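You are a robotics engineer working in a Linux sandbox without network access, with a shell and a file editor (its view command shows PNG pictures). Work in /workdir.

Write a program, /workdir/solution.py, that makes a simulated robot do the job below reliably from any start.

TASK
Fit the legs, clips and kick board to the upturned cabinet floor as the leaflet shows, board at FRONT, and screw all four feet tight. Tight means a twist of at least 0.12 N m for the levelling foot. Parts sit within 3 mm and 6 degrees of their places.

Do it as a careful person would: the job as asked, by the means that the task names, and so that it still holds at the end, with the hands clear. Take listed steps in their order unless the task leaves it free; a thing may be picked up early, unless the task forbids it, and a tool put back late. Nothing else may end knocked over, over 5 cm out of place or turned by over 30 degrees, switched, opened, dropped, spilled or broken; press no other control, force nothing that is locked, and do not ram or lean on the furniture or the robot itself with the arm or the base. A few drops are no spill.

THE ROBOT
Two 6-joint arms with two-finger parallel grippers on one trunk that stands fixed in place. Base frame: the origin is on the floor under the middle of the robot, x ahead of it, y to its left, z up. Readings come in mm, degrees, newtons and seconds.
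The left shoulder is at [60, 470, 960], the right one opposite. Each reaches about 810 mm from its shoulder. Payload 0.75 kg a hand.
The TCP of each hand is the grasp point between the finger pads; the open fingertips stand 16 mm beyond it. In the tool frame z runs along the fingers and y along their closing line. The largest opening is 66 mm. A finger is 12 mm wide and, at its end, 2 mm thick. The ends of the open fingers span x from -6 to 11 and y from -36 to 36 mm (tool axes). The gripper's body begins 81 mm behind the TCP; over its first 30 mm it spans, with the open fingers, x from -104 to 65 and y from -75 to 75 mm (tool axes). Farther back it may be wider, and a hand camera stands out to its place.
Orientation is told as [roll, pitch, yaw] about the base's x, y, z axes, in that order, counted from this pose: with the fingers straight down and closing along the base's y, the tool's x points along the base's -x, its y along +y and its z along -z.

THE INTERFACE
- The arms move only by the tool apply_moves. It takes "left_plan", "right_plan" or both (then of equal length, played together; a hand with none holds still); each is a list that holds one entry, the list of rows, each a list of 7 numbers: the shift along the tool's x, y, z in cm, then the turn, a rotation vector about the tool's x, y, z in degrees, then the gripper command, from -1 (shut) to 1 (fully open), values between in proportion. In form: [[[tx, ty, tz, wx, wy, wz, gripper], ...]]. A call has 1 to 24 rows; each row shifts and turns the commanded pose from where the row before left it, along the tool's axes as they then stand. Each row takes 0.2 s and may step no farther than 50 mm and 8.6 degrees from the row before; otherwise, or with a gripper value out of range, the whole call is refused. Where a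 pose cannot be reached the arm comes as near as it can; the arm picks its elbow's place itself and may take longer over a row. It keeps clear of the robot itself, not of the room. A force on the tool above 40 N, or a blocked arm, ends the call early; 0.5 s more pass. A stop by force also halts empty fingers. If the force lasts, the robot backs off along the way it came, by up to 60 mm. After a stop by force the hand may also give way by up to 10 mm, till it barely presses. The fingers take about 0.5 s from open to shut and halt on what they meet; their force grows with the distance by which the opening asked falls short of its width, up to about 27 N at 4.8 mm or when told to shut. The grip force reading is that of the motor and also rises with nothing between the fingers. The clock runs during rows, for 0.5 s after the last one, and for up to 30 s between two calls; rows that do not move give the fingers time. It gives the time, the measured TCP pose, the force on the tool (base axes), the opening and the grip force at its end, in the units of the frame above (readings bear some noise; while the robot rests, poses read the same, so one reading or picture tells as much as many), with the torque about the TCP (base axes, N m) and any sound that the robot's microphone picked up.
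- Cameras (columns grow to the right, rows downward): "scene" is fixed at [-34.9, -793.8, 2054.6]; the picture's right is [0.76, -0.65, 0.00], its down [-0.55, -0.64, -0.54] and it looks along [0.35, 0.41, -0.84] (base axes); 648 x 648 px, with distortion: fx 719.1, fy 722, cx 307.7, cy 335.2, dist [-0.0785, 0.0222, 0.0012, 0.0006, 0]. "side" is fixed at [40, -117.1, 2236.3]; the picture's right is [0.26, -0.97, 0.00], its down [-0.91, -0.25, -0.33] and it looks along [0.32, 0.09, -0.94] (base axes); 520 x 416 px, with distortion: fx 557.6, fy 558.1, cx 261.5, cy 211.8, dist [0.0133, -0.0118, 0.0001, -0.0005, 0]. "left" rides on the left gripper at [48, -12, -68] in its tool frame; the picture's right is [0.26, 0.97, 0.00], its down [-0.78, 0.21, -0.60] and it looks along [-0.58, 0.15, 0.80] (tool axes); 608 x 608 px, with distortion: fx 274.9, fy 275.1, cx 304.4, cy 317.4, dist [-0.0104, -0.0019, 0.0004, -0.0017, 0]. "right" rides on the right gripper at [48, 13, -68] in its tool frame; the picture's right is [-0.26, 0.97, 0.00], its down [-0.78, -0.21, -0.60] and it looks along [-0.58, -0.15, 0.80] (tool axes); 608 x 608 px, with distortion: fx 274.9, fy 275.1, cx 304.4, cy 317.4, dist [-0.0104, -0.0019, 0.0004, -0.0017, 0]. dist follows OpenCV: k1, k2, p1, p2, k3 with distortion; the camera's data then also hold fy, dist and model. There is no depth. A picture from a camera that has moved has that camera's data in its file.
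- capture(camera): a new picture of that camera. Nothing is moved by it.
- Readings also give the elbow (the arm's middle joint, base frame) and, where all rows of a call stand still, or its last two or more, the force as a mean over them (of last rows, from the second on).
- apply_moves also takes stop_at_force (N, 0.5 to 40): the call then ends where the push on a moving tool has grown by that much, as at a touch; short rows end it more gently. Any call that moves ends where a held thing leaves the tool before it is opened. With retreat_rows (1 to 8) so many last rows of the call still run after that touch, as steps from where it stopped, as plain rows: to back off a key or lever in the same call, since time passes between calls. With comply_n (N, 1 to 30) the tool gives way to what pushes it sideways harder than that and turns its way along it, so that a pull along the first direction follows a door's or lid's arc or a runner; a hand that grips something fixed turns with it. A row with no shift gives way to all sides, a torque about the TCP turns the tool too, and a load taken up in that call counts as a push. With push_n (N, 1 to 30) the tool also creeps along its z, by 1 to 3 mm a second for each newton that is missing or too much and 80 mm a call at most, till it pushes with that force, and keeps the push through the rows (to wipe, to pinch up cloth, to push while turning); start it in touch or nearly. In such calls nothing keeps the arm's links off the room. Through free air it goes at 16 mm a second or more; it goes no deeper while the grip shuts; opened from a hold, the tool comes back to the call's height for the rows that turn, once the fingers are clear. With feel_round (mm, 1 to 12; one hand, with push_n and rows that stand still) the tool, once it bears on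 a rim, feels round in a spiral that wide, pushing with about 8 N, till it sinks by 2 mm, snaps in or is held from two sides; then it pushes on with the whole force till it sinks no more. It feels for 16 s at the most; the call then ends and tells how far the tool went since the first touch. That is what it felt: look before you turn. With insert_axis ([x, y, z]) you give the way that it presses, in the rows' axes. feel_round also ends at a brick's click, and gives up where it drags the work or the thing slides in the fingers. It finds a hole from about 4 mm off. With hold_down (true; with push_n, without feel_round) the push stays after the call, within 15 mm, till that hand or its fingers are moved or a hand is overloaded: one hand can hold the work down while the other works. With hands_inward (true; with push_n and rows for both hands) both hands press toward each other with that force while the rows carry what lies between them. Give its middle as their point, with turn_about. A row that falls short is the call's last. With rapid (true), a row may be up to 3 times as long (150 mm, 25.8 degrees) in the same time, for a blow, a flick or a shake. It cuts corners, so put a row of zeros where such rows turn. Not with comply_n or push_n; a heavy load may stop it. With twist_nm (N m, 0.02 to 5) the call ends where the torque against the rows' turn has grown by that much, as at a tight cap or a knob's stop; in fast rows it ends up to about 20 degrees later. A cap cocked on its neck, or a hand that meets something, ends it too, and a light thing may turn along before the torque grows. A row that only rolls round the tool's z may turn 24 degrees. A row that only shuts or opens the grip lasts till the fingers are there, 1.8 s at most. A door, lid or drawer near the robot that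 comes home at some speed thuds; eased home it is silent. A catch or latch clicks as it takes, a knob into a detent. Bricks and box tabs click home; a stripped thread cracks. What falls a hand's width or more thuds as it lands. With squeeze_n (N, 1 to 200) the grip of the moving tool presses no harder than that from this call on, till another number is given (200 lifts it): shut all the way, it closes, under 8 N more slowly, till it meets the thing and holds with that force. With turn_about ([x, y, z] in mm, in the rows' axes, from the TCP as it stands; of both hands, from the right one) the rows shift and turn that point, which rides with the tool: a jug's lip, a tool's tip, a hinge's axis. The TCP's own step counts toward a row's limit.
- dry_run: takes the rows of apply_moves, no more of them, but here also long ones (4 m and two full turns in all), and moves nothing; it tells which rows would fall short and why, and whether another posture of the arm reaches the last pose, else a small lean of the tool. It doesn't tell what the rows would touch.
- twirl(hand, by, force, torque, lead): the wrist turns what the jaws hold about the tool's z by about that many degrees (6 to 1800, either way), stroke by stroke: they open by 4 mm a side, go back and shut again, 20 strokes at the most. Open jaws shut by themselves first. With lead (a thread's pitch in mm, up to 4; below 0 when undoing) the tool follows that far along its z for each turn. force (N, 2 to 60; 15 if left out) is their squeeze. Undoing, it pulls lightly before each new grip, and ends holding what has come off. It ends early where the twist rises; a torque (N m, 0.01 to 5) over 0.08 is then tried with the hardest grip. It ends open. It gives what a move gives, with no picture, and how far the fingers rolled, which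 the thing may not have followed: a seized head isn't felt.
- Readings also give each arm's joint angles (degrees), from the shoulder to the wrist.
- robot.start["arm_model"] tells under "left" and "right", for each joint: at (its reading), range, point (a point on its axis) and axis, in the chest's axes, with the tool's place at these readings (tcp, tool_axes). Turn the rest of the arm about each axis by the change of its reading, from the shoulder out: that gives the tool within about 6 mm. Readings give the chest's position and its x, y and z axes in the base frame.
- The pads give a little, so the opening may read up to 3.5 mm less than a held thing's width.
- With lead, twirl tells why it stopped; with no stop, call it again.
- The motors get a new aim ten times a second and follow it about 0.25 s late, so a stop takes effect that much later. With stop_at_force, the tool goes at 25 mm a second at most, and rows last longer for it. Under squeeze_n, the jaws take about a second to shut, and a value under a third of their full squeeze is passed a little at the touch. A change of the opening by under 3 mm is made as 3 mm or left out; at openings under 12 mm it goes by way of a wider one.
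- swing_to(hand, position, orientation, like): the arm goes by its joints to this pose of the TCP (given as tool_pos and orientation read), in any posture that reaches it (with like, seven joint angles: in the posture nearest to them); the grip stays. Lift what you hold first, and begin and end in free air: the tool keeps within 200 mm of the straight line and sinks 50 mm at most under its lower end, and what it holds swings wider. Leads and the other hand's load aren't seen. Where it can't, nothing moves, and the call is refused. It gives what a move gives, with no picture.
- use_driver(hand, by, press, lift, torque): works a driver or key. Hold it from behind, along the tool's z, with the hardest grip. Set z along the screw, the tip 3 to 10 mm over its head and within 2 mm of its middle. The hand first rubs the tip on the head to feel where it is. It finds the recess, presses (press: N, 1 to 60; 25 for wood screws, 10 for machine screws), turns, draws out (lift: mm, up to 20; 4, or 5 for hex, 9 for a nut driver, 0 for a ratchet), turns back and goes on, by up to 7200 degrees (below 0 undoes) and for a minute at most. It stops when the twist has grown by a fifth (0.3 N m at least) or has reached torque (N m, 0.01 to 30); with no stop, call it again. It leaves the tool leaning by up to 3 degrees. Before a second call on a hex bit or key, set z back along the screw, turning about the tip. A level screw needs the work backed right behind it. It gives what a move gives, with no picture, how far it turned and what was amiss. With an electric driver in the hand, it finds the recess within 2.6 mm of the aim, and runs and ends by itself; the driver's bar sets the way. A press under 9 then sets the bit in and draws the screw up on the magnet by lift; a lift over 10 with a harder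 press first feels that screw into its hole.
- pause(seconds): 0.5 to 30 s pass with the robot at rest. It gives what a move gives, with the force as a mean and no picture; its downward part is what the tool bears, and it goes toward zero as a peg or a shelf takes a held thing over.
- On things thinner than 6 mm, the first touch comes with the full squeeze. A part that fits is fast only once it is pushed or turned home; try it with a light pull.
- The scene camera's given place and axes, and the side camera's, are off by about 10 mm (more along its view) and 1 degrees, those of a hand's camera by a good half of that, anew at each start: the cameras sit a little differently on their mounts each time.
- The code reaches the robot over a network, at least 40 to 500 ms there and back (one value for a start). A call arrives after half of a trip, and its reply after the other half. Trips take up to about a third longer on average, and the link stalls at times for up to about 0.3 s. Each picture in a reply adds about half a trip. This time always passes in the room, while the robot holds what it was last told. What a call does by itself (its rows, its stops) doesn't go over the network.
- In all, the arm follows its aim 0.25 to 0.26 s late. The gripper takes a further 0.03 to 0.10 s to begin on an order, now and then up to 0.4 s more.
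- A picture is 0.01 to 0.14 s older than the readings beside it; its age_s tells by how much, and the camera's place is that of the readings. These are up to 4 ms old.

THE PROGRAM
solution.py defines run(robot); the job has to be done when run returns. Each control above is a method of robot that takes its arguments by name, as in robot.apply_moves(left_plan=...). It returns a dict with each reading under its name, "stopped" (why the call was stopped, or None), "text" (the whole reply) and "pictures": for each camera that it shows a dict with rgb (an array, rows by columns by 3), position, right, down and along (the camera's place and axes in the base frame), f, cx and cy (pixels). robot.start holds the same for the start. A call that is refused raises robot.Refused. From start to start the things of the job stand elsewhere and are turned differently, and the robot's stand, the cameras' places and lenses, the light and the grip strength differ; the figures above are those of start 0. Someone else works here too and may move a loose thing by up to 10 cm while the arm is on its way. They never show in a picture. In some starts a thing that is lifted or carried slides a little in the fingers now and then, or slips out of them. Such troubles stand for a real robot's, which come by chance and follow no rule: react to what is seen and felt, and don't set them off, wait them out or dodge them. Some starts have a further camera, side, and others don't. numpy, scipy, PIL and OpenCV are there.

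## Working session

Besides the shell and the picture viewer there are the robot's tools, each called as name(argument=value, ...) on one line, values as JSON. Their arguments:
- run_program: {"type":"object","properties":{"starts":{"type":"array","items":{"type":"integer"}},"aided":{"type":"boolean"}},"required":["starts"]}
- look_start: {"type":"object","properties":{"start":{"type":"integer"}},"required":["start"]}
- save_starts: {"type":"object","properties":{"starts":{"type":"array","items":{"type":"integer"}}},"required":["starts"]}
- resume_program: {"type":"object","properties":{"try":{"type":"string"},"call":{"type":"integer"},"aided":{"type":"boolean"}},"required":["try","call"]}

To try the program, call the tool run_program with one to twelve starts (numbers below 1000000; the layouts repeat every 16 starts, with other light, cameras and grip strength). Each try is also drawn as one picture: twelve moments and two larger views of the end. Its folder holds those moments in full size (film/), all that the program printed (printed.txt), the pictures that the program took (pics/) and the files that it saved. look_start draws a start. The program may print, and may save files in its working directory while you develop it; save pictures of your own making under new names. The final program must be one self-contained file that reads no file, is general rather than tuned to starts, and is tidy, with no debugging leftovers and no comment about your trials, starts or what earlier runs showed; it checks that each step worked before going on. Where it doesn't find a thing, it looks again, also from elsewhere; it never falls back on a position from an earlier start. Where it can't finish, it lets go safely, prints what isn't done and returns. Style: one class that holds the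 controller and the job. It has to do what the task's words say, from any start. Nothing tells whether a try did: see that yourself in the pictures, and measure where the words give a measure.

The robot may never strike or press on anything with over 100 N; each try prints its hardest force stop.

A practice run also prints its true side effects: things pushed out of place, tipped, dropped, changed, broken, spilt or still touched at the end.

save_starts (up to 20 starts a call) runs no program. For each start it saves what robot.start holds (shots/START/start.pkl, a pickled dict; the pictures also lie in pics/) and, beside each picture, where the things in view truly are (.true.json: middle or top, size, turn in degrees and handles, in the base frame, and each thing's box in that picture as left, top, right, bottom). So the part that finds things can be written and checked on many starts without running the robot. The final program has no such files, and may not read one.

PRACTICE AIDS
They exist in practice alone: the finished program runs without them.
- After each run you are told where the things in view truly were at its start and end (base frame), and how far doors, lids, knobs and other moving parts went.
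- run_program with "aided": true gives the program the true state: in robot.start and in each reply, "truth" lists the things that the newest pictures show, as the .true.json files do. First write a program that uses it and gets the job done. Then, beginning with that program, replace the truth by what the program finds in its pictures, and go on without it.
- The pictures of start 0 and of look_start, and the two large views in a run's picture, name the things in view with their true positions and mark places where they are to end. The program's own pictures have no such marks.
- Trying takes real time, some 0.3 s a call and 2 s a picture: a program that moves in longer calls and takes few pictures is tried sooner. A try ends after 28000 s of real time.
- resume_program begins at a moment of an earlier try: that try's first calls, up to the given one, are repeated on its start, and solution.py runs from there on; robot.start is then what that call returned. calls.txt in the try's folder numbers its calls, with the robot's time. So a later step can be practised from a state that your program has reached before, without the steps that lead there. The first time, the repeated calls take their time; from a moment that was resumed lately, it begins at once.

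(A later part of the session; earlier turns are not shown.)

```bash
cd /workdir && cat src/10_* src/20_*
```

```text
"""Fits legs, clips, kick board and levelling feet to an upturned cabinet floor.

The hand cameras match outlines of the parts to their pictures. One Kalman filter holds the
poses of all parts together with the errors of both arms, so every move is aimed by what was
last seen. Lengths are in mm and angles in degrees; a pose is a 4 x 4 matrix.
"""
import re
from contextlib import suppress
from types import SimpleNamespace as Record

import cv2
import numpy as np
from scipy.spatial.transform import Rotation


# ---------------------------------------------------------------- poses

def pose(position=(0, 0, 0), axes=None):
    T = np.eye(4)
    T[:3, 3] = position
    if axes is not None:
        T[:3, :3] = axes
    return T


def inv(T):
    return pose(-T[:3, :3].T @ T[:3, 3], T[:3, :3].T)


def apply(T, points):
    return np.asarray(points, float) @ T[:3, :3].T + T[:3, 3]


def twist(v):
    """The pose for a shift and a rotation vector."""
    return pose(v[:3], Rotation.from_rotvec(v[3:], degrees=True).as_matrix())


def untwist(T):
    return np.r_[T[:3, 3], Rotation.from_matrix(T[:3, :3]).as_rotvec(degrees=True)]


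def adjoint(T):
    """Carries a small twist from the frame with pose T over to the frame that T is given in."""
    R = T[:3, :3]
    return np.block([[R, np.radians(np.cross(T[:3, 3], R.T).T)], [0 * R, R]])


def unit(v):
    return v / (np.linalg.norm(v, axis=-1, keepdims=True) + 1e-12)


def rot_y(angle):
    c, s = np.cos(np.radians(angle)), np.sin(np.radians(angle))
    return np.array([[c, 0, s], [0, 1, 0], [-s, 0, c]])


def rot_z(angle):
    c, s = np.cos(np.radians(angle)), np.sin(np.radians(angle))
    return np.array([[c, -s, 0], [s, c, 0], [0, 0, 1]])


def upright(position, yaw=0.0):
    return pose(position, rot_z(yaw))


def raised(T, height):
    return pose((0, 0, height)) @ T


def yaw_of(T):
    return np.degrees(np.arctan2(T[1, 0] - T[0, 1], T[0, 0] + T[1, 1]))


def lean_of(T):
    return np.degrees(np.arccos(np.clip(T[2, 2], -1, 1)))


def stands(T):
    return T[2, 2] > 0.85


def wrapped(angle, period=360.0):
    return (angle + period / 2) % period - period / 2


def between(A, B, share):
    step = untwist(inv(A) @ B)
    return A @ twist(step * share)


def facing(position, target):
    """A pose whose z points at the target."""
    z = unit(target - position)
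    x = unit(np.cross((0.01, 1, 0), z))
    return pose(position, np.c_[x, np.cross(z, x), z])


FINGERS_DOWN = np.diag([-1.0, 1.0, -1.0])


def hand_pose(position, heading, tilt):
    """Fingers that point down, tilted forward toward the heading, and close on a level line."""
    return pose(position, rot_z(heading) @ rot_y(-tilt) @ FINGERS_DOWN)


# ---------------------------------------------------------------- arm kinematics
# Joints: base, shoulder, elbow, forearm roll, wrist pitch, wrist roll.

UPPER_ARM, ELBOW_OFFSET, FOREARM, HAND = 305.85, 11.227, 300.0, 199.7
REACH = 602.0

# The range that is used of each joint, and over how many degrees the cost of nearing its ends falls off.
JOINT_LOW = np.array([-120, -60, 30, -125, 6, -168])
JOINT_HIGH = np.array([120, 68, 165, 125, 120, 168])
JOINT_EASE = np.array([5, 2.5, 10, 5, 5, 5])

# The joints are soft: degrees by which they sag and stick (in part for each metre of lever on
# which the hand's weight acts), and the N m that a degree of lead gives.
SAG = np.array([0, -2.9, -0.7, 0, -2.0, 0])
FRICTION = np.array([0.1, 0.35, 0.25, 0.14, 0.14, 0.14])
FRICTION_BY_LOAD = np.array([0, 1.85, 0, 0, 0, 0])
STIFFNESS = np.array([2.7, 2.7, 2.7, 1.0, 1.0, 1.0])


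def links(shoulder, q):
    """The tool's pose, and a point and the axis of each joint."""
    upper = rot_z(q[0]) @ rot_y(q[1])
    fore = upper @ rot_y(q[2])
    rolled = fore @ rot_z(q[3])
    tool = rolled @ rot_y(q[4]) @ rot_z(q[5])
    elbow = shoulder + UPPER_ARM * (upper @ rot_y(ELBOW_OFFSET))[:, 2]
    wrist = elbow + FOREARM * fore[:, 2]
    points = np.array([shoulder, shoulder, elbow, wrist, wrist, wrist])
    axes = np.array([(0, 0, 1), upper[:, 1], upper[:, 1], fore[:, 2], rolled[:, 1], tool[:, 2]])
    return pose(wrist + HAND * tool[:, 2], tool), points, axes


def forward(shoulder, q):
    return links(shoulder, q)[0]


def inverse(shoulder, T, limit=605.0):
    """Joint angles for tool poses; beyond the limit the wrist is drawn toward the shoulder."""
    x, y, z = (T[..., :3, 3] - HAND * T[..., :3, 2] - shoulder).T
    span = np.clip(np.sqrt(x * x + y * y + z * z), 50, limit)
    bend = np.arccos((span ** 2 - UPPER_ARM ** 2 - FOREARM ** 2) / (2 * UPPER_ARM * FOREARM))
    lean = (np.arctan2(np.hypot(x, y), z)
            - np.arctan2(FOREARM * np.sin(bend), UPPER_ARM + FOREARM * np.cos(bend)))
    base, offset = np.arctan2(y, x), np.radians(ELBOW_OFFSET)
    M = Rotation.from_euler('zy', -np.transpose([base, lean + bend])).as_matrix() @ T[..., :3, :3]
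    return np.degrees([base, lean - offset, bend + offset, np.arctan2(M[..., 1, 2], M[..., 0, 2]),
                       np.arccos(M[..., 2, 2].clip(-1, 1)), np.arctan2(M[..., 2, 1], -M[..., 2, 0])]).T


def levers(shoulder, q, behind=0.0):
    """Torque on each joint (N m) of 1 N that pulls down at a point behind the TCP."""
    T, points, axes = links(shoulder, q)
    at = T[:3, 3] - behind * T[:3, 2]
    return (np.cross(at - points, (0, 0, -1)) * axes).sum(1) / 1000


# ---------------------------------------------------------------- shapes of the parts

# Each material has a colour for its sides and one for its top, which catches more light.
COLOURS = dict(black=((35, 35, 37), (45, 45, 47)), rim=((35, 35, 37), (85, 85, 87)),
               panel=((90, 70, 42), (175, 140, 95)), table=((130, 155, 130), (130, 155, 130)),
               oak=((130, 88, 48), (130, 88, 48)), grey=((60, 62, 62), (125, 125, 130)),
               red=((90, 30, 25), (185, 70, 65)), steel=((70, 68, 62), (210, 210, 215)),
               blue=((50, 90, 170), (50, 90, 170)), other=((140, 140, 130), (140, 140, 130)),
               hollow=((20, 20, 20), (20, 20, 20)), vague=((1, 1, 1), (1, 1, 1)))
MATERIALS = list(COLOURS)
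VAGUE = MATERIALS.index('vague')
GLARE = dict(black=(0, 0, 0.42), rim=(0, 0, 0.42), red=(0, 0, 0.42), oak=(0.3, 0.2, 0.12))
FACES = np.log(np.reshape(list(COLOURS.values()), (-1, 3)))


def contrast(a, b):
    """Weights of red, green and blue that answer to a step from face a to face b."""
    step = FACES[b] - FACES[a]
    light, hue = step.mean(), step - step.mean()
    weights = np.zeros(3)
    if abs(light) > 0.55:
        weights += np.sign(light) / 5
    if np.linalg.norm(hue) > 0.12 and a // 2 != b // 2:
        weights += unit(hue) * (1.0 if weights.any() else 1.5)
    return weights


CONTRAST = np.array([[contrast(a, b) for b in range(len(FACES))] for a in range(len(FACES))])


def box(material, x0, x1, y0, y1, z0, z1):
    return Record(form='box', material=MATERIALS.index(material), lit=z1,
                  low=np.array([x0, y0, z0], float), high=np.array([x1, y1, z1], float))


def cylinder(material, x, y, radius, z0, z1, bore=0.0, shaded=False):
    return Record(form='cylinder', material=MATERIALS.index(material), lit=z1 + shaded,
                  centre=np.array([x, y], float), radius=radius, z0=z0, z1=z1, bore=bore)


def decal(material, corners, z):
    return Record(form='decal', material=MATERIALS.index(material),
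                  corners=np.array(corners, float), z=z, lit=z)


# The panel's x points away from FRONT and its y to the left; z counts from the table.
TABLE_Z = 750.0
PANEL_TOP, SOCKET_FLOOR, SOCKET_TOP, CLIP_SEAT = 18.0, 22.0, 38.0, 42.0
SOCKETS = {('front', 'left'): (-58.0, 105.0), ('front', 'right'): (-58.0, -105.0),
           ('rear', 'left'): (88.0, 105.0), ('rear', 'right'): (88.0, -105.0)}
FOOT_HEIGHT, BOARD_HEIGHT, REST_HEIGHT = 36.0, 92.0, 8.0
FOOT_START, FOOT_END, PITCH = 92.0, 82.5, 3.0
EYE, PIN = 36.0, 17.75

SHAPES = {
    'table': [box('table', -2000, 2000, -2000, 2000, -40, 0)],
    'panel': [box('panel', -130, 130, -145, 145, 0, PANEL_TOP),
              decal('blue', [(-100, 0), (-78.3, -19.7), (-78.3, 19.7)], PANEL_TOP + 0.1)]
    + [solid for x, y in SOCKETS.values() for solid in (
        cylinder('black', x, y, 30.8, PANEL_TOP, 21.6),
        box('rim', x - 18, x + 18, y - 18, y + 18, 21.6, SOCKET_TOP),
        decal('vague', np.add((x, y), [(-14, -14), (14, -14), (14, 14), (-14, 14)]), SOCKET_TOP + 0.1))],
    'leg': [box('black', -11.8, 11.8, -11.8, 11.8, 0.6, 16), cylinder('black', 0, 0, 21.9, 16, 20),
            cylinder('black', 0, 0, 15.85, 20, 59.7), cylinder('black', 0, 0, 12.75, 59.7, 85.6)],
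    'clip': [cylinder('red', 0, 0, 20.2, 0, 14, 16.8), cylinder('red', -EYE, 0, 7.6, 0, 14, 3.8),
             box('red', -29.5, -18, -6, 6, 0, 14)],
    'foot': [cylinder('grey', 0, 0, 18.7, 0, 28), cylinder('grey', 0, 0, 25.85, 28, 34.5, shaded=True),
             cylinder('grey', 0, 0, 24.1, 34.5, FOOT_HEIGHT), cylinder('hollow', 0, 0, 13.7, -0.05, 0)],
    'board': [box('oak', -7.75, 7.75, -145, 145, 0, BOARD_HEIGHT)]
    + [solid for y in (-105, 105) for solid in (
        box('steel', 7.75, 9.25, y - 11.3, y + 11.3, 45.6, 64.2),
        box('steel', 7.75, 21.45, y - 8, y + 8, 38.7, 46.4),
        cylinder('steel', PIN, y, 2.7, 28.3, 38.7))],
    'rest': [box('panel', -32, 32, -75, 75, 0, REST_HEIGHT)]
    + [box('panel', x - 4.15, x + 4.15, y - 13, y + 13, REST_HEIGHT, 25.4)
       for x in (-13.55, 13.55) for y in (-58, 58)],
    'leaflet': [box('other', 0, 100, -165, 270, 0, 300)],
}
LEAFLET = pose((147, 0, 0), rot_y(20))


def hit(solid, origin, rays):
    """How far along each ray it meets the solid."""
    with np.errstate(divide='ignore', invalid='ignore'):
        if solid.form == 'decal':
            t = (solid.z - origin[2]) / rays[:, 2]
            p = origin[:2] + t[:, None] * rays[:, :2]
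            inside = t > 0
            for a, b in zip(solid.corners, np.roll(solid.corners, -1, 0)):
                inside &= (b[0] - a[0]) * (p[:, 1] - a[1]) > (b[1] - a[1]) * (p[:, 0] - a[0])
            return np.where(inside, t, np.inf)
        if solid.form == 'box':
            a, b = (solid.low - origin) / rays, (solid.high - origin) / rays
            enter, leave = np.minimum(a, b).max(1), np.maximum(a, b).min(1)
        else:
            offset = origin[:2] - solid.centre
            square, middle = (rays[:, :2] ** 2).sum(1), -rays[:, :2] @ offset

            def crossings(radius):
                half = np.sqrt(middle ** 2 - square * (offset @ offset - radius ** 2))
                return (middle - half) / square, (middle + half) / square

            a, b = (solid.z0 - origin[2]) / rays[:, 2], (solid.z1 - origin[2]) / rays[:, 2]
            near, far = crossings(solid.radius)
            enter, leave = np.maximum(near, np.minimum(a, b)), np.minimum(far, np.maximum(a, b))
            if solid.bore:
                near, far = crossings(solid.bore)
                enter = np.where((near < enter) & (enter < far), far, enter)
        return np.where((enter < leave) & (enter > 0), enter, np.inf)


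def edges(solid, eye):
    """Points along the solid's edges and outline, about evenly as the eye sees them, with their directions."""
    lines, points, directions = [], [], []
    if solid.form == 'box':
        for k in range(3):
            for first in (solid.low, solid.high):
                for second in (solid.low, solid.high):
                    a = solid.low.copy()
                    a[(k + 1) % 3], a[(k + 2) % 3] = first[(k + 1) % 3], second[(k + 2) % 3]
                    lines.append((a, a + np.eye(3)[k] * (solid.high - solid.low)))
    elif solid.form == 'decal':
        corners = np.c_[solid.corners, np.full(len(solid.corners), solid.z)]
        lines = list(zip(corners, np.roll(corners, -1, 0)))
    else:
        to_eye = eye[:2] - solid.centre
        bearing = np.arctan2(to_eye[1], to_eye[0])
        for radius in filter(None, (solid.radius, solid.bore)):
            a = bearing + np.linspace(0, 2 * np.pi, int(10 + 2 * radius), endpoint=False)
            for z in (solid.z0, solid.z1):
                points.append(np.c_[solid.centre + radius * np.c_[np.cos(a), np.sin(a)], z + 0 * a])
                directions.append(np.c_[-np.sin(a), np.cos(a), 0 * a])
        half = np.arccos(min(1.0, solid.radius / (np.linalg.norm(to_eye) + 1e-9)))
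        for a in (bearing + half, bearing - half):
            x, y = solid.centre + solid.radius * np.array([np.cos(a), np.sin(a)])
            lines.append((np.array([x, y, solid.z0]), np.array([x, y, solid.z1])))
    for a, b in lines:
        length = np.linalg.norm(b - a)
        n, way = int(np.clip(length / 2, 1, 24 + length / 7)), (b - a) / length
        nearest = (eye - a) @ way
        aside = np.linalg.norm(a + nearest * way - eye) + 40
        angles = np.linspace(*np.arctan2((-nearest, length - nearest), aside), 2 * n + 1)[1::2]
        points.append(a + way * (nearest + aside * np.tan(angles))[:, None])
        directions.append(np.tile(way, (n, 1)))
    return np.vstack(points), np.vstack(directions)


def distance(solid, points):
    """Signed distance of points from a box or a cylinder."""
    if solid.form == 'box':
        out = np.maximum(solid.low - points, points - solid.high)
    else:
        out = np.c_[np.linalg.norm(points[:, :2] - solid.centre, axis=1) - solid.radius,
                    np.maximum(solid.z0 - points[:, 2], points[:, 2] - solid.z1)]
    return np.linalg.norm(np.maximum(out, 0), axis=1) + np.minimum(out.max(1), 0)


HULLS = {kind: np.vstack([edges(s, np.array([999.0, 0, 0]))[0][::5] for s in shape])
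         for kind, shape in SHAPES.items()}
BOUNDS = {kind: box('other', *np.c_[hull.min(0), hull.max(0)].ravel()) for kind, hull in HULLS.items()}


def gaps(kind, T, points, far=40.0):
    """How far points are from a thing at pose T; farther ones count as that far."""
    local, out = apply(inv(T), points), np.full(len(points), far)
    near = ((local > BOUNDS[kind].low - far) & (local < BOUNDS[kind].high + far)).all(1)
    if near.any():
        out[near] = np.min([distance(s, local[near]) for s in SHAPES[kind] if s.form != 'decal'], 0)
    return np.minimum(out, far)


# A finger seen from its tip: the corners there, and how its far inner edge and its near outer
# edge run back toward the palm (for the finger at +y, less half the opening).
TIP_FAR, TIP_NEAR = np.array([-0.5, 0, 16]), np.array([9.2, 2.1, 16])
EDGE_FAR, EDGE_NEAR = np.array([-0.359, 0.098, -1]), np.array([0.203, 0.426, -1])
FULL_OPENING = 66.0


def finger_edges(opening):
    """Points on the outline of both fingers, their directions and the way into the finger."""
    runs = ((TIP_FAR, EDGE_FAR, 45, 30, (3, 1, -2)), (TIP_NEAR, EDGE_NEAR, 28, 30, (-3, 0, -1)),
            (TIP_FAR, np.array([1.0, 0, 0]), 8.2, 8, (0, 0.3, -3)))
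    rows = [np.array([start + (0, opening / 2, 0) + t * way, unit(way), inward]) * (1, side, 1)
            for side in (1, -1) for start, way, length, n, inward in runs
            for t in np.linspace(1.5, length, n)]
    return np.transpose(rows, (1, 0, 2))


def window_edges(outward):
    """Points that far outside the three-cornered window in the pad of each open finger."""
    return np.array([(3 + t * slope + outward * np.sign(slope), side * (34.8 + EDGE_FAR[1] * t), -2.5 - t)
                     for side in (1, -1) for slope, depths in ((-0.352, (6, 9, 12, 16, 20)), (0.207, (6, 9, 12)))
                     for t in depths])


def block(xs, ys, zs):
    return np.array(np.meshgrid(xs, ys, zs), float).reshape(3, -1).T


# The rest of the hand: the fingers' rail, a housing on one side, the camera on the other, the wrist.
BODY = np.vstack([block((-31, 0, 33), np.linspace(-76, 76, 11), (-73, -98)),
                  block((-104, -80, -56), (-25, 0, 25), (-95, -135)),
                  block((42, 56, 70), (-26, -9, 9, 26), (-62, -78, -95)),
                  block((-36, 0, 36), (-36, -12, 12, 36), (-115, -140, -165, -190, -215, -240))])


def hand_points(opening):
    """Points on the hand's surface, but for the very tips of the fingers, in the tool's frame."""
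    z = np.array([10, 3, -6, -16, -26, -36, -46, -56, -68])
    far, near, thick = (np.interp(-z, (-16, 46, 56, 68), values) for values in (
        (-1, -27, -26, -23), (10, 31, 29, 23), (3, 31, 31, 31)))
    return np.vstack([BODY] + [np.c_[x, side * (opening / 2 + y), z] for side in (1, -1)
                               for x in (far, (far + near) / 2, near) for y in (0 * z, thick / 2, thick)])


def hold(height, pad, tilts, cost=0.0, least=0):
    """Ways to bring a point of the pads to a part's axis, and the least tilt of the hand at which its
    camera sees the end of the part that is to go in."""
    return [Record(pose=hand_pose((0, 0, height), 0, tilt) @ pose((-pad[0], 0, -pad[1])), cost=cost,
                   blind=tilt < least) for tilt in tilts]


def grips(turns, holds):
    """Tool poses on a part, by their turn about its axis and their hold."""
    return Record(poses=np.array([[upright((0, 0, 0), turn) @ way.pose for way in holds] for turn in turns]),
                  cost=np.array([way.cost for way in holds]), blind=np.array([way.blind for way in holds]))


def resting(tilt, radius, height, middle):
    """The pose of a round part that lies tilted on a rim, with its middle over the origin."""
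    axes = rot_y(tilt)
    return pose((-axes[0, 2] * middle, 0, -axes[2] @ (radius, 0, height)), axes)


ALL_ROUND = range(0, 360, 10)
LEG_HOLDS = hold(47, (3, 0), range(20, 66, 5), least=35) + hold(76, (4, 6), range(20, 66, 5), 4, 45)
FOOT_HOLDS = hold(31, (3.5, 5), range(0, 66, 5)) + hold(32, (4.5, 11), range(0, 66, 5), 1.5)

# Of each part: its weight (N), the least and greatest width that the grip reads, the opening with
# which the fingers go round it, the tilt of the hand that suits it, how high above its grip the hand
# looks at it, the turn after which it looks the same, the turns in which it may be set aside, the
# heights above its seat at which it may catch on the way in (each with a lead toward FRONT), the turn
# by which it is wiggled there, the push that seats it, how far above the seat it may be let go, how
# far it may sit off (sideways, upward, in angle), and its grips.
PARTS = {
    'leg': Record(weight=0.4, widths=(18, 34), opening=50, tilt=40, hover=70, period=90, yaws=(0, 30, 60),
                  catches=[(16, 0)], wiggle=7, push=5, slack=9, limits=(3, 3, 6),
                  grips=grips(ALL_ROUND, LEG_HOLDS)),
    'clip': Record(weight=0.1, widths=(35, 43), opening=58, tilt=15, hover=40, period=360, yaws=range(-60, 61, 30),
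                   catches=[(66, 0), (40, 0)], wiggle=0, push=3, slack=12, limits=(2.8, 2.5, 4.5),
                   grips=grips(np.r_[-50:51:10, 130:231:10], hold(10, (4.5, 10), range(0, 46, 5)))),
    'board': Record(weight=2.0, widths=(12, 19), opening=44, tilt=10, hover=50, period=360, yaws=range(-105, 16, 15),
                    catches=[(38, 4), (10, 0)], wiggle=0.6, push=4, slack=6, limits=(1.8, 2.5, 4),
                    grips=grips((90, 270), hold(78, (3, 0), range(-10, 41, 5), least=-10))),
    'foot': Record(weight=0.4, widths=(33, 54), opening=66, tilt=20, hover=40, period=10, yaws=(0,),
                   catches=[(16, 0)], wiggle=0, push=1, slack=10, limits=(4, 6, 9),
                   grips=grips(ALL_ROUND, FOOT_HOLDS)),
}

# The poses in which a part that fell may lie (on its side first), and its grips then.
FALLEN = {
    'leg': Record(poses=[resting(98.5, 21.9, 20, 43)], grips=grips(ALL_ROUND, LEG_HOLDS + hold(
        45, (4, 8), np.outer((1, -1), (45, 50, 55, 60, 80, 100, 120)).ravel(), least=35))),
    'foot': Record(poses=[resting(75.7, 25.85, 28, 18), resting(180, 0, FOOT_HEIGHT, 18)], grips=grips(
        ALL_ROUND, FOOT_HOLDS + hold(31, (3.5, 5), (-55, -50, -45, -40, -35, 75, -75))
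        + hold(9, (4.5, 9), np.outer((1, -1), (110, 120, 125, 130, 135, 180)).ravel()))),
}


def seat(kind, socket):
    """A part's pose on the panel when it has been put in its place."""
    if kind == 'board':
        return pose((SOCKETS['front', 'left'][0] - EYE - PIN, 0, PANEL_TOP))
    return pose((*SOCKETS[socket], dict(leg=SOCKET_FLOOR, clip=CLIP_SEAT, foot=FOOT_START)[kind]))


CORNERS = [('rear', 'left'), ('rear', 'right'), ('front', 'left'), ('front', 'right')]
ORDER = ([('leg', corner) for corner in CORNERS] + [('clip', corner) for corner in CORNERS[:1:-1]]
         + [('board', ('front',))] + [('foot', corner) for corner in CORNERS])
```

```bash
cd /workdir && cat src/30_* src/32_* src/35_*
```

```text
# ---------------------------------------------------------------- pictures

def read_picture(picture):
    u, _, vt = np.linalg.svd(np.array([picture['right'], picture['down'], picture['along']]).T)
    rgb = np.asarray(picture['rgb'], np.float32)
    return Record(image=cv2.GaussianBlur(rgb, (0, 0), 0.7), slopes={},
                  focal=np.array([picture['f'], picture.get('fy', picture['f'])]),
                  centre=np.array([picture['cx'], picture['cy']]),
                  dist=np.array(picture.get('dist', np.zeros(5)), float),
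                  told=pose(picture['position'], u @ vt), hidden=np.zeros(rgb.shape[:2], np.uint8))


def project(view, points):
    """Pixels of points that are given in the camera's frame."""
    depth = np.maximum(points[..., 2], 1e-3)
    x, y = np.clip(points[..., 0] / depth, -3, 3), np.clip(points[..., 1] / depth, -3, 3)
    k1, k2, p1, p2, k3 = view.dist
    r = np.minimum(x * x + y * y, 3)
    gain = 1 + r * (k1 + r * (k2 + r * k3))
    return np.stack([x * gain + 2 * p1 * x * y + p2 * (r + 2 * x * x),
                     y * gain + 2 * p2 * x * y + p1 * (r + 2 * y * y)], -1) * view.focal + view.centre


def rays_of(view, pixels):
    rays = np.concatenate([(pixels - view.centre) / view.focal, np.ones_like(pixels[..., :1])], -1)
    for _ in range(3):
        rays[..., :2] += (pixels - project(view, rays)) / view.focal
    return rays


def sample(image, pixels):
    flat = pixels.reshape(-1, 2).astype(np.float32)
    grid = np.resize(flat, (len(flat) // 1024 + 1, 1024, 2))
    out = cv2.remap(image, grid, None, cv2.INTER_LINEAR, borderMode=cv2.BORDER_REPLICATE)
    return out.reshape(-1, *image.shape[2:])[:len(flat)].reshape(pixels.shape[:-1] + image.shape[2:])


def in_sight(view, pixels, margin=3):
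    rows, columns = view.hidden.shape
    u, v = np.round(pixels[..., 0]).astype(int), np.round(pixels[..., 1]).astype(int)
    return ((u >= margin) & (u < columns - margin) & (v >= margin) & (v < rows - margin)
            & (view.hidden[np.clip(v, 0, rows - 1), np.clip(u, 0, columns - 1)] == 0))


def hide_fingers(view, mount, opening):
    for side in (1, -1):
        far, near, far_back, near_back = project(view, apply(inv(mount), (np.array(
            [TIP_FAR, TIP_NEAR, TIP_FAR + 30 * EDGE_FAR, TIP_NEAR + 30 * EDGE_NEAR + (1.5, 1, 0)])
            + (0, opening / 2, 0)) * (1, side, 1)))
        wedge = [far, near, near + 2000 * unit(near_back - near), far + 2000 * unit(far_back - far)]
        cv2.fillPoly(view.hidden, [np.round(wedge).astype(np.int32)], 1)
    view.hidden = cv2.dilate(view.hidden, np.ones((9, 9), np.uint8))


def cast(scene, rays):
    """Depth, face and index of what each ray meets; a scene lists (kind, pose in the camera).

    A glossy face that is seen at a flat angle may mirror the light, so its colour is vague.
    """
    depth = np.full(len(rays), np.inf)
    face, index = np.full(len(rays), 2 * MATERIALS.index('other')), np.full(len(rays), -1)
    for i, (kind, T) in enumerate(scene):
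        origin, turned = inv(T)[:3, 3], rays @ T[:3, :3]
        for solid in SHAPES[kind]:
            t = hit(solid, origin, turned)
            nearer = t < depth
            points = origin + t[nearer, None] * turned[nearer]
            on_top = points[:, 2] > solid.lit - 1e-4
            normal = (np.minimum(points - solid.low, solid.high - points) < 1e-4 if solid.form == 'box'
                      else on_top[:, None] & (False, False, True))
            glare = (normal & (np.abs(unit(turned[nearer])) < GLARE.get(MATERIALS[solid.material], 0))).any(1)
            depth[nearer], index[nearer] = t[nearer], i
            face[nearer] = np.where(glare, 2 * VAGUE, 2 * solid.material + on_top)
    return depth, face, index


def normals_of(view, T, points, directions):
    pixels = project(view, apply(T, points))
    along = unit(project(view, apply(T, points + 0.1 * directions)) - pixels)
    return pixels, np.c_[-along[:, 1], along[:, 0]]


def contour(view, scene, i):
    """The visible edges of the scene's i-th thing at which the colour changes."""
    kind, T = scene[i]
    parts = [edges(solid, inv(T)[:3, 3]) for solid in SHAPES[kind]]
    points, directions = (np.vstack(column) for column in zip(*parts))
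    own = np.concatenate([np.full(len(p), s.material) for (p, _), s in zip(parts, SHAPES[kind])])
    pixels, normals = normals_of(view, T, points, directions)
    depth = apply(T, points)[:, 2]
    keep = (depth > 15) & in_sight(view, pixels)
    points, pixels, normals, depth, own = (a[keep] for a in (points, pixels, normals, depth, own))
    beside = np.vstack([pixels + step * normals for step in (-0.05, 0.05, -2, 2)])
    reach, face, index = (a.reshape(4, -1) for a in cast(scene, rays_of(view, beside)))
    mine = (index[:2] == i) & (face[:2] // 2 == own) & (np.abs(reach[:2] - depth) < 3)
    weights = CONTRAST[face[2], face[3]]
    keep = (mine.any(0) & (reach[:2].min(0) > depth - 3) & (face // 2 != VAGUE).all(0)
            & ((weights * CONTRAST[face[0], face[1]]).sum(1) > 0.05)
            & ((face[:2] // 2 == face[2:] // 2) & (index[:2] == index[2:])).all(0))
    inner = (index[2] == index[3]) & (face[2] // 2 == face[3] // 2)
    return Record(points=points[keep], normals=normals[keep], weights=weights[keep], inner=inner[keep])


def seek(view, pixels, normals, weights, reach):
    """Offset of the best fitting edge along each normal, and its strength (0 where none is).

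    Hue changes more softly than lightness does. Where the hue is right, a shadow may have
    turned the step in lightness round.
    """
    steps = np.arange(-reach - 3.5, reach + 3.51, 0.5)
    line = pixels[:, None] + steps[:, None] * normals[:, None]
    along = (normals[:, ::-1] * (1, -1))[:, None]
    colour = sum(sample(view.image, line + k * along) for k in (-1.2, 0, 1.2)) / 3
    level, gain = np.log(colour + 10), weights.mean(1, keepdims=True)
    light = (level[:, 9:-3] - level[:, 3:-9]).sum(2)
    hue = np.einsum('nsk,nk->ns', level[:, 12:] - level[:, :-12], weights - gain)
    expected = np.maximum(gain * light + hue, np.minimum(np.abs(light) / 5, 3 * hue)).clip(0)
    sharpness = 3 + np.linalg.norm(colour[:, 7:-5] - colour[:, 5:-7], axis=2)
    score, steps = np.sqrt(expected) * sharpness * in_sight(view, line[:, 6:-6], 1), steps[6:-6]
    n, k = np.arange(len(pixels)), 1 + np.argmax((score * np.exp(-0.5 * (steps / reach) ** 2))[:, 1:-1], 1)
    before, peak, after = (score[n, k + j] for j in (-1, 0, 1))
    shift = np.clip(0.5 * (before - after) / np.minimum(before - 2 * peak + after, -1e-6), -1, 1)
    return steps[k] + 0.5 * shift, np.where(peak > 0.9 * np.maximum(before, after), expected[n, k], 0)


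def edge_support(view, points, normals, weights, blur):
    """For each of many placings of a contour's points: how well the picture's edges match it."""
    if blur not in view.slopes:
        smooth = np.log(cv2.GaussianBlur(view.image, (0, 0), blur) + 10)
        view.slopes[blur] = [cv2.Sobel(smooth, cv2.CV_32F, *d) * (blur / 8) for d in ((1, 0), (0, 1))]
    pixels = project(view, points)
    gx, gy = ((sample(g, pixels) * weights).sum(-1) for g in view.slopes[blur])
    across = gx * normals[:, 0] + gy * normals[:, 1]
    match = across * np.abs(across) / (gx * gx + gy * gy + 0.035 ** 2)
    return (match * in_sight(view, pixels)).mean(-1)


def thinned(outline, count):
    pick = np.linspace(0, len(outline.points) - 1, min(count, len(outline.points))).astype(int)
    return outline.points[pick], outline.normals[pick], outline.weights[pick]


def align(view, T, outline, spread, blurs=(4, 4, 3, 3, 2, 2, 1.5, 1.5)):
    """Random search for the twist after pose T, of about that covariance, that fits the picture."""
    points, normals, weights = thinned(outline, 160)
    rng = np.random.default_rng(0)
    mean = best = np.zeros(6)
    for blur in blurs:
        tries = np.vstack([best, rng.multivariate_normal(mean, spread, 400, check_valid='ignore')])
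        turns = Rotation.from_rotvec(tries[:, 3:], degrees=True).as_matrix()
        moved = apply(T, points @ turns.transpose(0, 2, 1) + tries[:, None, :3])
        support = edge_support(view, moved, normals, weights, blur)
        elite = tries[np.argsort(-support)[:20]]
        best, mean, spread = elite[0], elite.mean(0), 0.2 * spread + 0.8 * np.cov(elite.T)
    return best, support.max()


def edge_rows(view, T, outline, reach):
    """Misses (pixels) of a contour at pose T, their weights, and their change with each point.

    An edge between two faces of one material, or one in white glare, counts only where it shows.
    """
    points = apply(T, outline.points)
    pixels = project(view, points)
    offset, strength = seek(view, pixels, outline.normals, outline.weights, reach)
    slope = np.stack([((project(view, points + 0.01 * e) - pixels) * outline.normals).sum(1) / 0.01
                      for e in np.eye(3)], 1)
    weight = np.minimum(strength / 0.15, 1) / (1 + (offset / (0.3 * reach)) ** 2)
    fits = (strength > 0.05) & (np.abs(offset) < np.clip(0.45 * view.focal[0] / points[:, 2], 1.3, 2))
    white = sample(view.image, pixels[:, None] + [[-2], [2]] * outline.normals[:, None]).min(2).max(1) > 200
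    keep = np.where(outline.inner, strength > 0.15, fits | ~white)
    keep |= keep.sum() < 10
    return Record(miss=-offset[keep], weight=weight[keep], points=points[keep], slope=slope[keep], fits=fits[keep])


def twist_rows(rows, frame):
    """Change of the misses with a twist of a frame (its pose in the camera) that carries them."""
    slope = rows.slope @ frame[:3, :3]
    return np.c_[slope, np.radians(np.cross(apply(inv(frame), rows.points), slope))]


def is_plain(view, points):
    """Whether the picture has about one lightness at these points, given in the camera's frame."""
    pixels = project(view, points)
    level = np.log(sample(view.image, pixels).mean(1) + 10)[in_sight(view, pixels)]
    return len(level) < 8 or np.percentile(np.abs(level - np.median(level)), 60) < 0.2


def calibrate_mount(views, told_mount):
    """The hand camera's true pose on the tool, and how well it fits the open fingers in the views.

    Within their outline the views are dark and of one hue, and darker still in their windows.
    """
    points, directions, inward = finger_edges(FULL_OPENING)
    pixels, normals = normals_of(views[0], inv(told_mount), points, directions)
    into = project(views[0], apply(inv(told_mount), points + 0.1 * inward)) - pixels
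    normals *= -np.sign((into * normals).sum(1))[:, None]
    outline = Record(points=points, normals=normals, weights=np.full(points.shape, 1 / 3),
                     inner=np.zeros(len(points), bool))
    levels = np.log([view.image + 10 for view in views])
    light, varying = levels.mean((0, 3)), np.linalg.norm((levels - levels.mean(3, keepdims=True)).std(0), axis=2)
    background = np.log(varying.clip(0.04, 0.1)) + 2 * light.clip(4.4, 4.9)
    shifts = np.mgrid[-15:15.1:0.8, -15:15.1:0.8, -28:28.1:1.6].reshape(3, -1).T
    pixels, rim, window = (project(views[0], apply(inv(told_mount), chosen) - shifts[:, None])
                           for chosen in (points[::3], window_edges(1.2), window_edges(-1.2)))
    score = sum(np.sign(k) * sample(background, pixels + k * normals[::3]).mean(1) for k in (-5, -2, 2, 5))
    score += 3 * (sample(light, rim) - sample(light, window)).clip(-0.3, 0.3).mean(1)
    error = np.r_[shifts[np.argmax(score)], 0, 0, 0]
    prior = 1 / np.array([5, 5, 10, 0.3, 0.3, 0.3]) ** 2
    for reach in (5, 4, 3, 3, 2, 2):
        found = [edge_rows(view, inv(told_mount @ twist(error)), outline, reach) for view in views]
        J = -np.vstack([twist_rows(rows, np.eye(4)) for rows in found])
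        weight = np.concatenate([rows.weight for rows in found]) / len(views)
        miss = np.concatenate([rows.miss for rows in found])
        error -= np.linalg.solve(J.T @ (J * weight[:, None]) + np.diag(prior),
                                 J.T @ (weight * miss) + prior * error)
    return told_mount @ twist(error), np.concatenate([rows.fits for rows in found]).mean()


# ---------------------------------------------------------------- where to try a part in a picture

# How a material's lightness, greenness and redness differ from the table's, and by how much they vary.
TONES = dict(table=((0, 0, 0), (0.5, 0.045, 0.2)), black=((-1.0, -0.1, 0), (0.7, 0.14, 0.35)),
             grey=((-0.25, -0.12, -0.07), (0.55, 0.07, 0.22)), panel=((0, -0.05, 0.48), (0.6, 0.12, 0.27)),
             oak=((-0.25, -0.1, 0.6), (0.8, 0.16, 0.42)), red=((-0.3, -0.38, 0.8), (0.9, 0.24, 0.55)),
             blue=((-0.3, -0.2, -0.8), (0.9, 0.25, 0.5)))
UNSEEN, CELL = np.float32(0.3), 3.0
GRID = np.moveaxis(np.mgrid[200:900:CELL, -700:700:CELL], 0, -1)


def ring(radius, heights, count=12, centre=(0, 0)):
    a = np.linspace(0, 2 * np.pi, count, endpoint=False)
    return np.vstack([np.c_[centre + radius * np.c_[np.cos(a), np.sin(a)], z + 0 * a] for z in heights])


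# Of each kind: the turns to try, and groups of its points that should look like a material
# (weight above zero) or should not.
PROBES = {
    'panel': (range(0, 360, 4), [
        ('panel', 0.4, block((-118, -15, 40, 120), (-135, -55, 55, 135), [18])),
        ('black', 0.4, np.vstack([ring(20, [22], 6, socket) for socket in SOCKETS.values()])),
        ('blue', 0.2, ring(3, [18], 3, (-86, 0))),
        ('panel', -0.3, np.vstack([block([-160], (-100, 0, 100), [18]), block((-90, 0, 90), (-165, 165), [18])]))]),
    'board': (range(0, 180, 2), [
        ('oak', 0.5, block((-4, 4), np.linspace(-100, 100, 5), (40, 70, 100))),
        ('oak', 0.4, block((-4, 4), (-141, -132, 132, 141), (40, 100))),
        ('panel', 0.25, block((-26, 26), (-70, -55, 55, 70), [8])),
        ('oak', -0.3, block((-14, 14), np.linspace(-138, 138, 7), [100])),
        ('oak', -0.4, block([0], (-160, -151, 151, 160), (40, 100))),
        ('panel', -0.25, block((-26, 26), (-95, -82, 82, 95), [8]))]),
    'leg': ([0], [('black', 1.0, np.vstack([ring(18, [18]), ring(12, (35, 55)), ring(9, [78], 8)])),
                  ('black', -0.5, np.vstack([ring(28, [18]), ring(22, [55]), ring(19, [86])]))]),
    'foot': ([0], [('grey', 1.0, np.vstack([ring(21, [33]), ring(10, [33], 6), ring(14, [14], 6)])),
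                   ('grey', -0.5, ring(33, [33], 16))]),
    'clip': ([0], [('red', 1.0, ring(18.5, (5, 12), 16)),
                   ('red', -0.5, np.vstack([ring(28, [7]), ring(5, [7], 6)]))]),
}


# The turns about its own axis among which a part's edges decide.
SPINS = dict(board=(0, 180), leg=range(0, 90, 5), clip=range(0, 360, 8))


def on_grid(view, camera, image, z, unseen):
    """The image as it lies on a level plane."""
    points = apply(inv(camera), np.dstack([GRID, z + 0 * GRID[..., 0]]))
    pixels = project(view, points)
    return np.where((points[..., 2] > 20) & in_sight(view, pixels), sample(image, pixels), unseen)


def likenesses(view, camera):
    """For each material, how much each pixel looks like it; the table is the greenest wide patch."""
    red, green, blue = np.moveaxis(np.log(view.image + 10), -1, 0)
    tone = np.dstack([(red + green + blue) / 3, green - (red + blue) / 2, red - blue])
    patch = np.stack([on_grid(view, camera, tone[..., k].copy(), TABLE_Z, np.nan)[40:160:3, 110:360:3].ravel()
                      for k in range(3)], 1)
    patch = patch[(np.abs(patch[:, 2]) < 0.3) & (patch[:, 1] > 0.02)]
    table = np.median(patch[patch[:, 1] >= np.median(patch[:, 1])], 0) if len(patch) else (4.87, 0.11, 0)
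    return {material: (1 / (1 + (((tone - table - middle) / spread) ** 2).sum(2) ** 3)).astype(np.float32)
            for material, (middle, spread) in TONES.items()}


def covered(view, scene):
    """The pixels at which the scene's things stand."""
    rows, columns = view.hidden.shape
    pixels = np.moveaxis(np.mgrid[2:rows:4, 2:columns:4][::-1], 0, -1).astype(float)
    index = cast(scene, rays_of(view, pixels.reshape(-1, 2)))[2].reshape(pixels.shape[:2])
    return cv2.resize((index >= 0).astype(np.uint8), (columns, rows), interpolation=cv2.INTER_NEAREST) > 0


def seeds(view, camera, likeness, kind, floor, stance):
    """The poses at which the colours look most like such a thing in this stance; floor holds the
    grid's heights."""
    yaws, groups = PROBES[kind]
    if not stands(stance):
        yaws = range(0, 360, 15) if stance[2, 2] > -0.9 else [0]
        groups = [(material, weight, 3 * np.round(apply(stance, points) / 3)) for material, weight, points in groups]
    layers = {(material, z): on_grid(view, camera, likeness[material], floor + z, UNSEEN)
              for material, _, points in groups for z in np.unique(points[:, 2])}
    best, turn = np.zeros(floor.shape, np.float32), np.zeros(floor.shape)
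    for yaw in yaws:
        score = sum(np.float32(weight / len(points)) * sum(
            np.roll(layers[material, z], (-round(x / CELL), -round(y / CELL)), (0, 1))
            for x, y, z in points @ rot_z(yaw).T) for material, weight, points in groups)
        best, turn = np.maximum(best, score), np.where(score > best, yaw, turn)
    peaks = np.argwhere((best == cv2.dilate(best, np.ones((15, 15)))) & (best > 0.42))
    return [upright((*GRID[i, j], floor[i, j]), turn[i, j]) @ stance
            for i, j in sorted(peaks, key=lambda peak: -best[tuple(peak)])]


# ---------------------------------------------------------------- routes

DETOUR = 5.0


def crowding(room):
    return ((9 / room.clip(0.5)) ** 2 - (9 / 40) ** 2).sum(0)


def cheapest_route(costs):
    """From the cost of each hold at each place (start, goal, others): the least cost of up to
    four carries, the hold of the first one, and the places at which the thing is set down."""
    to_go, routes, options = costs[1], [[]] * costs.shape[1], []
    for _ in range(4):
        hold = np.argmin(costs[0] + to_go)
        options.append((costs[0, hold] + to_go[hold], hold, routes[hold]))
        onward = np.argmin(costs + to_go, 1)
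        total = costs + (costs + to_go).min(1)[:, None] + DETOUR
        total[:2] = np.inf
        to_go, routes = total.min(0), [[k] + routes[onward[k]] for k in np.argmin(total, 0)]
    return min(options, key=lambda option: option[0])
```

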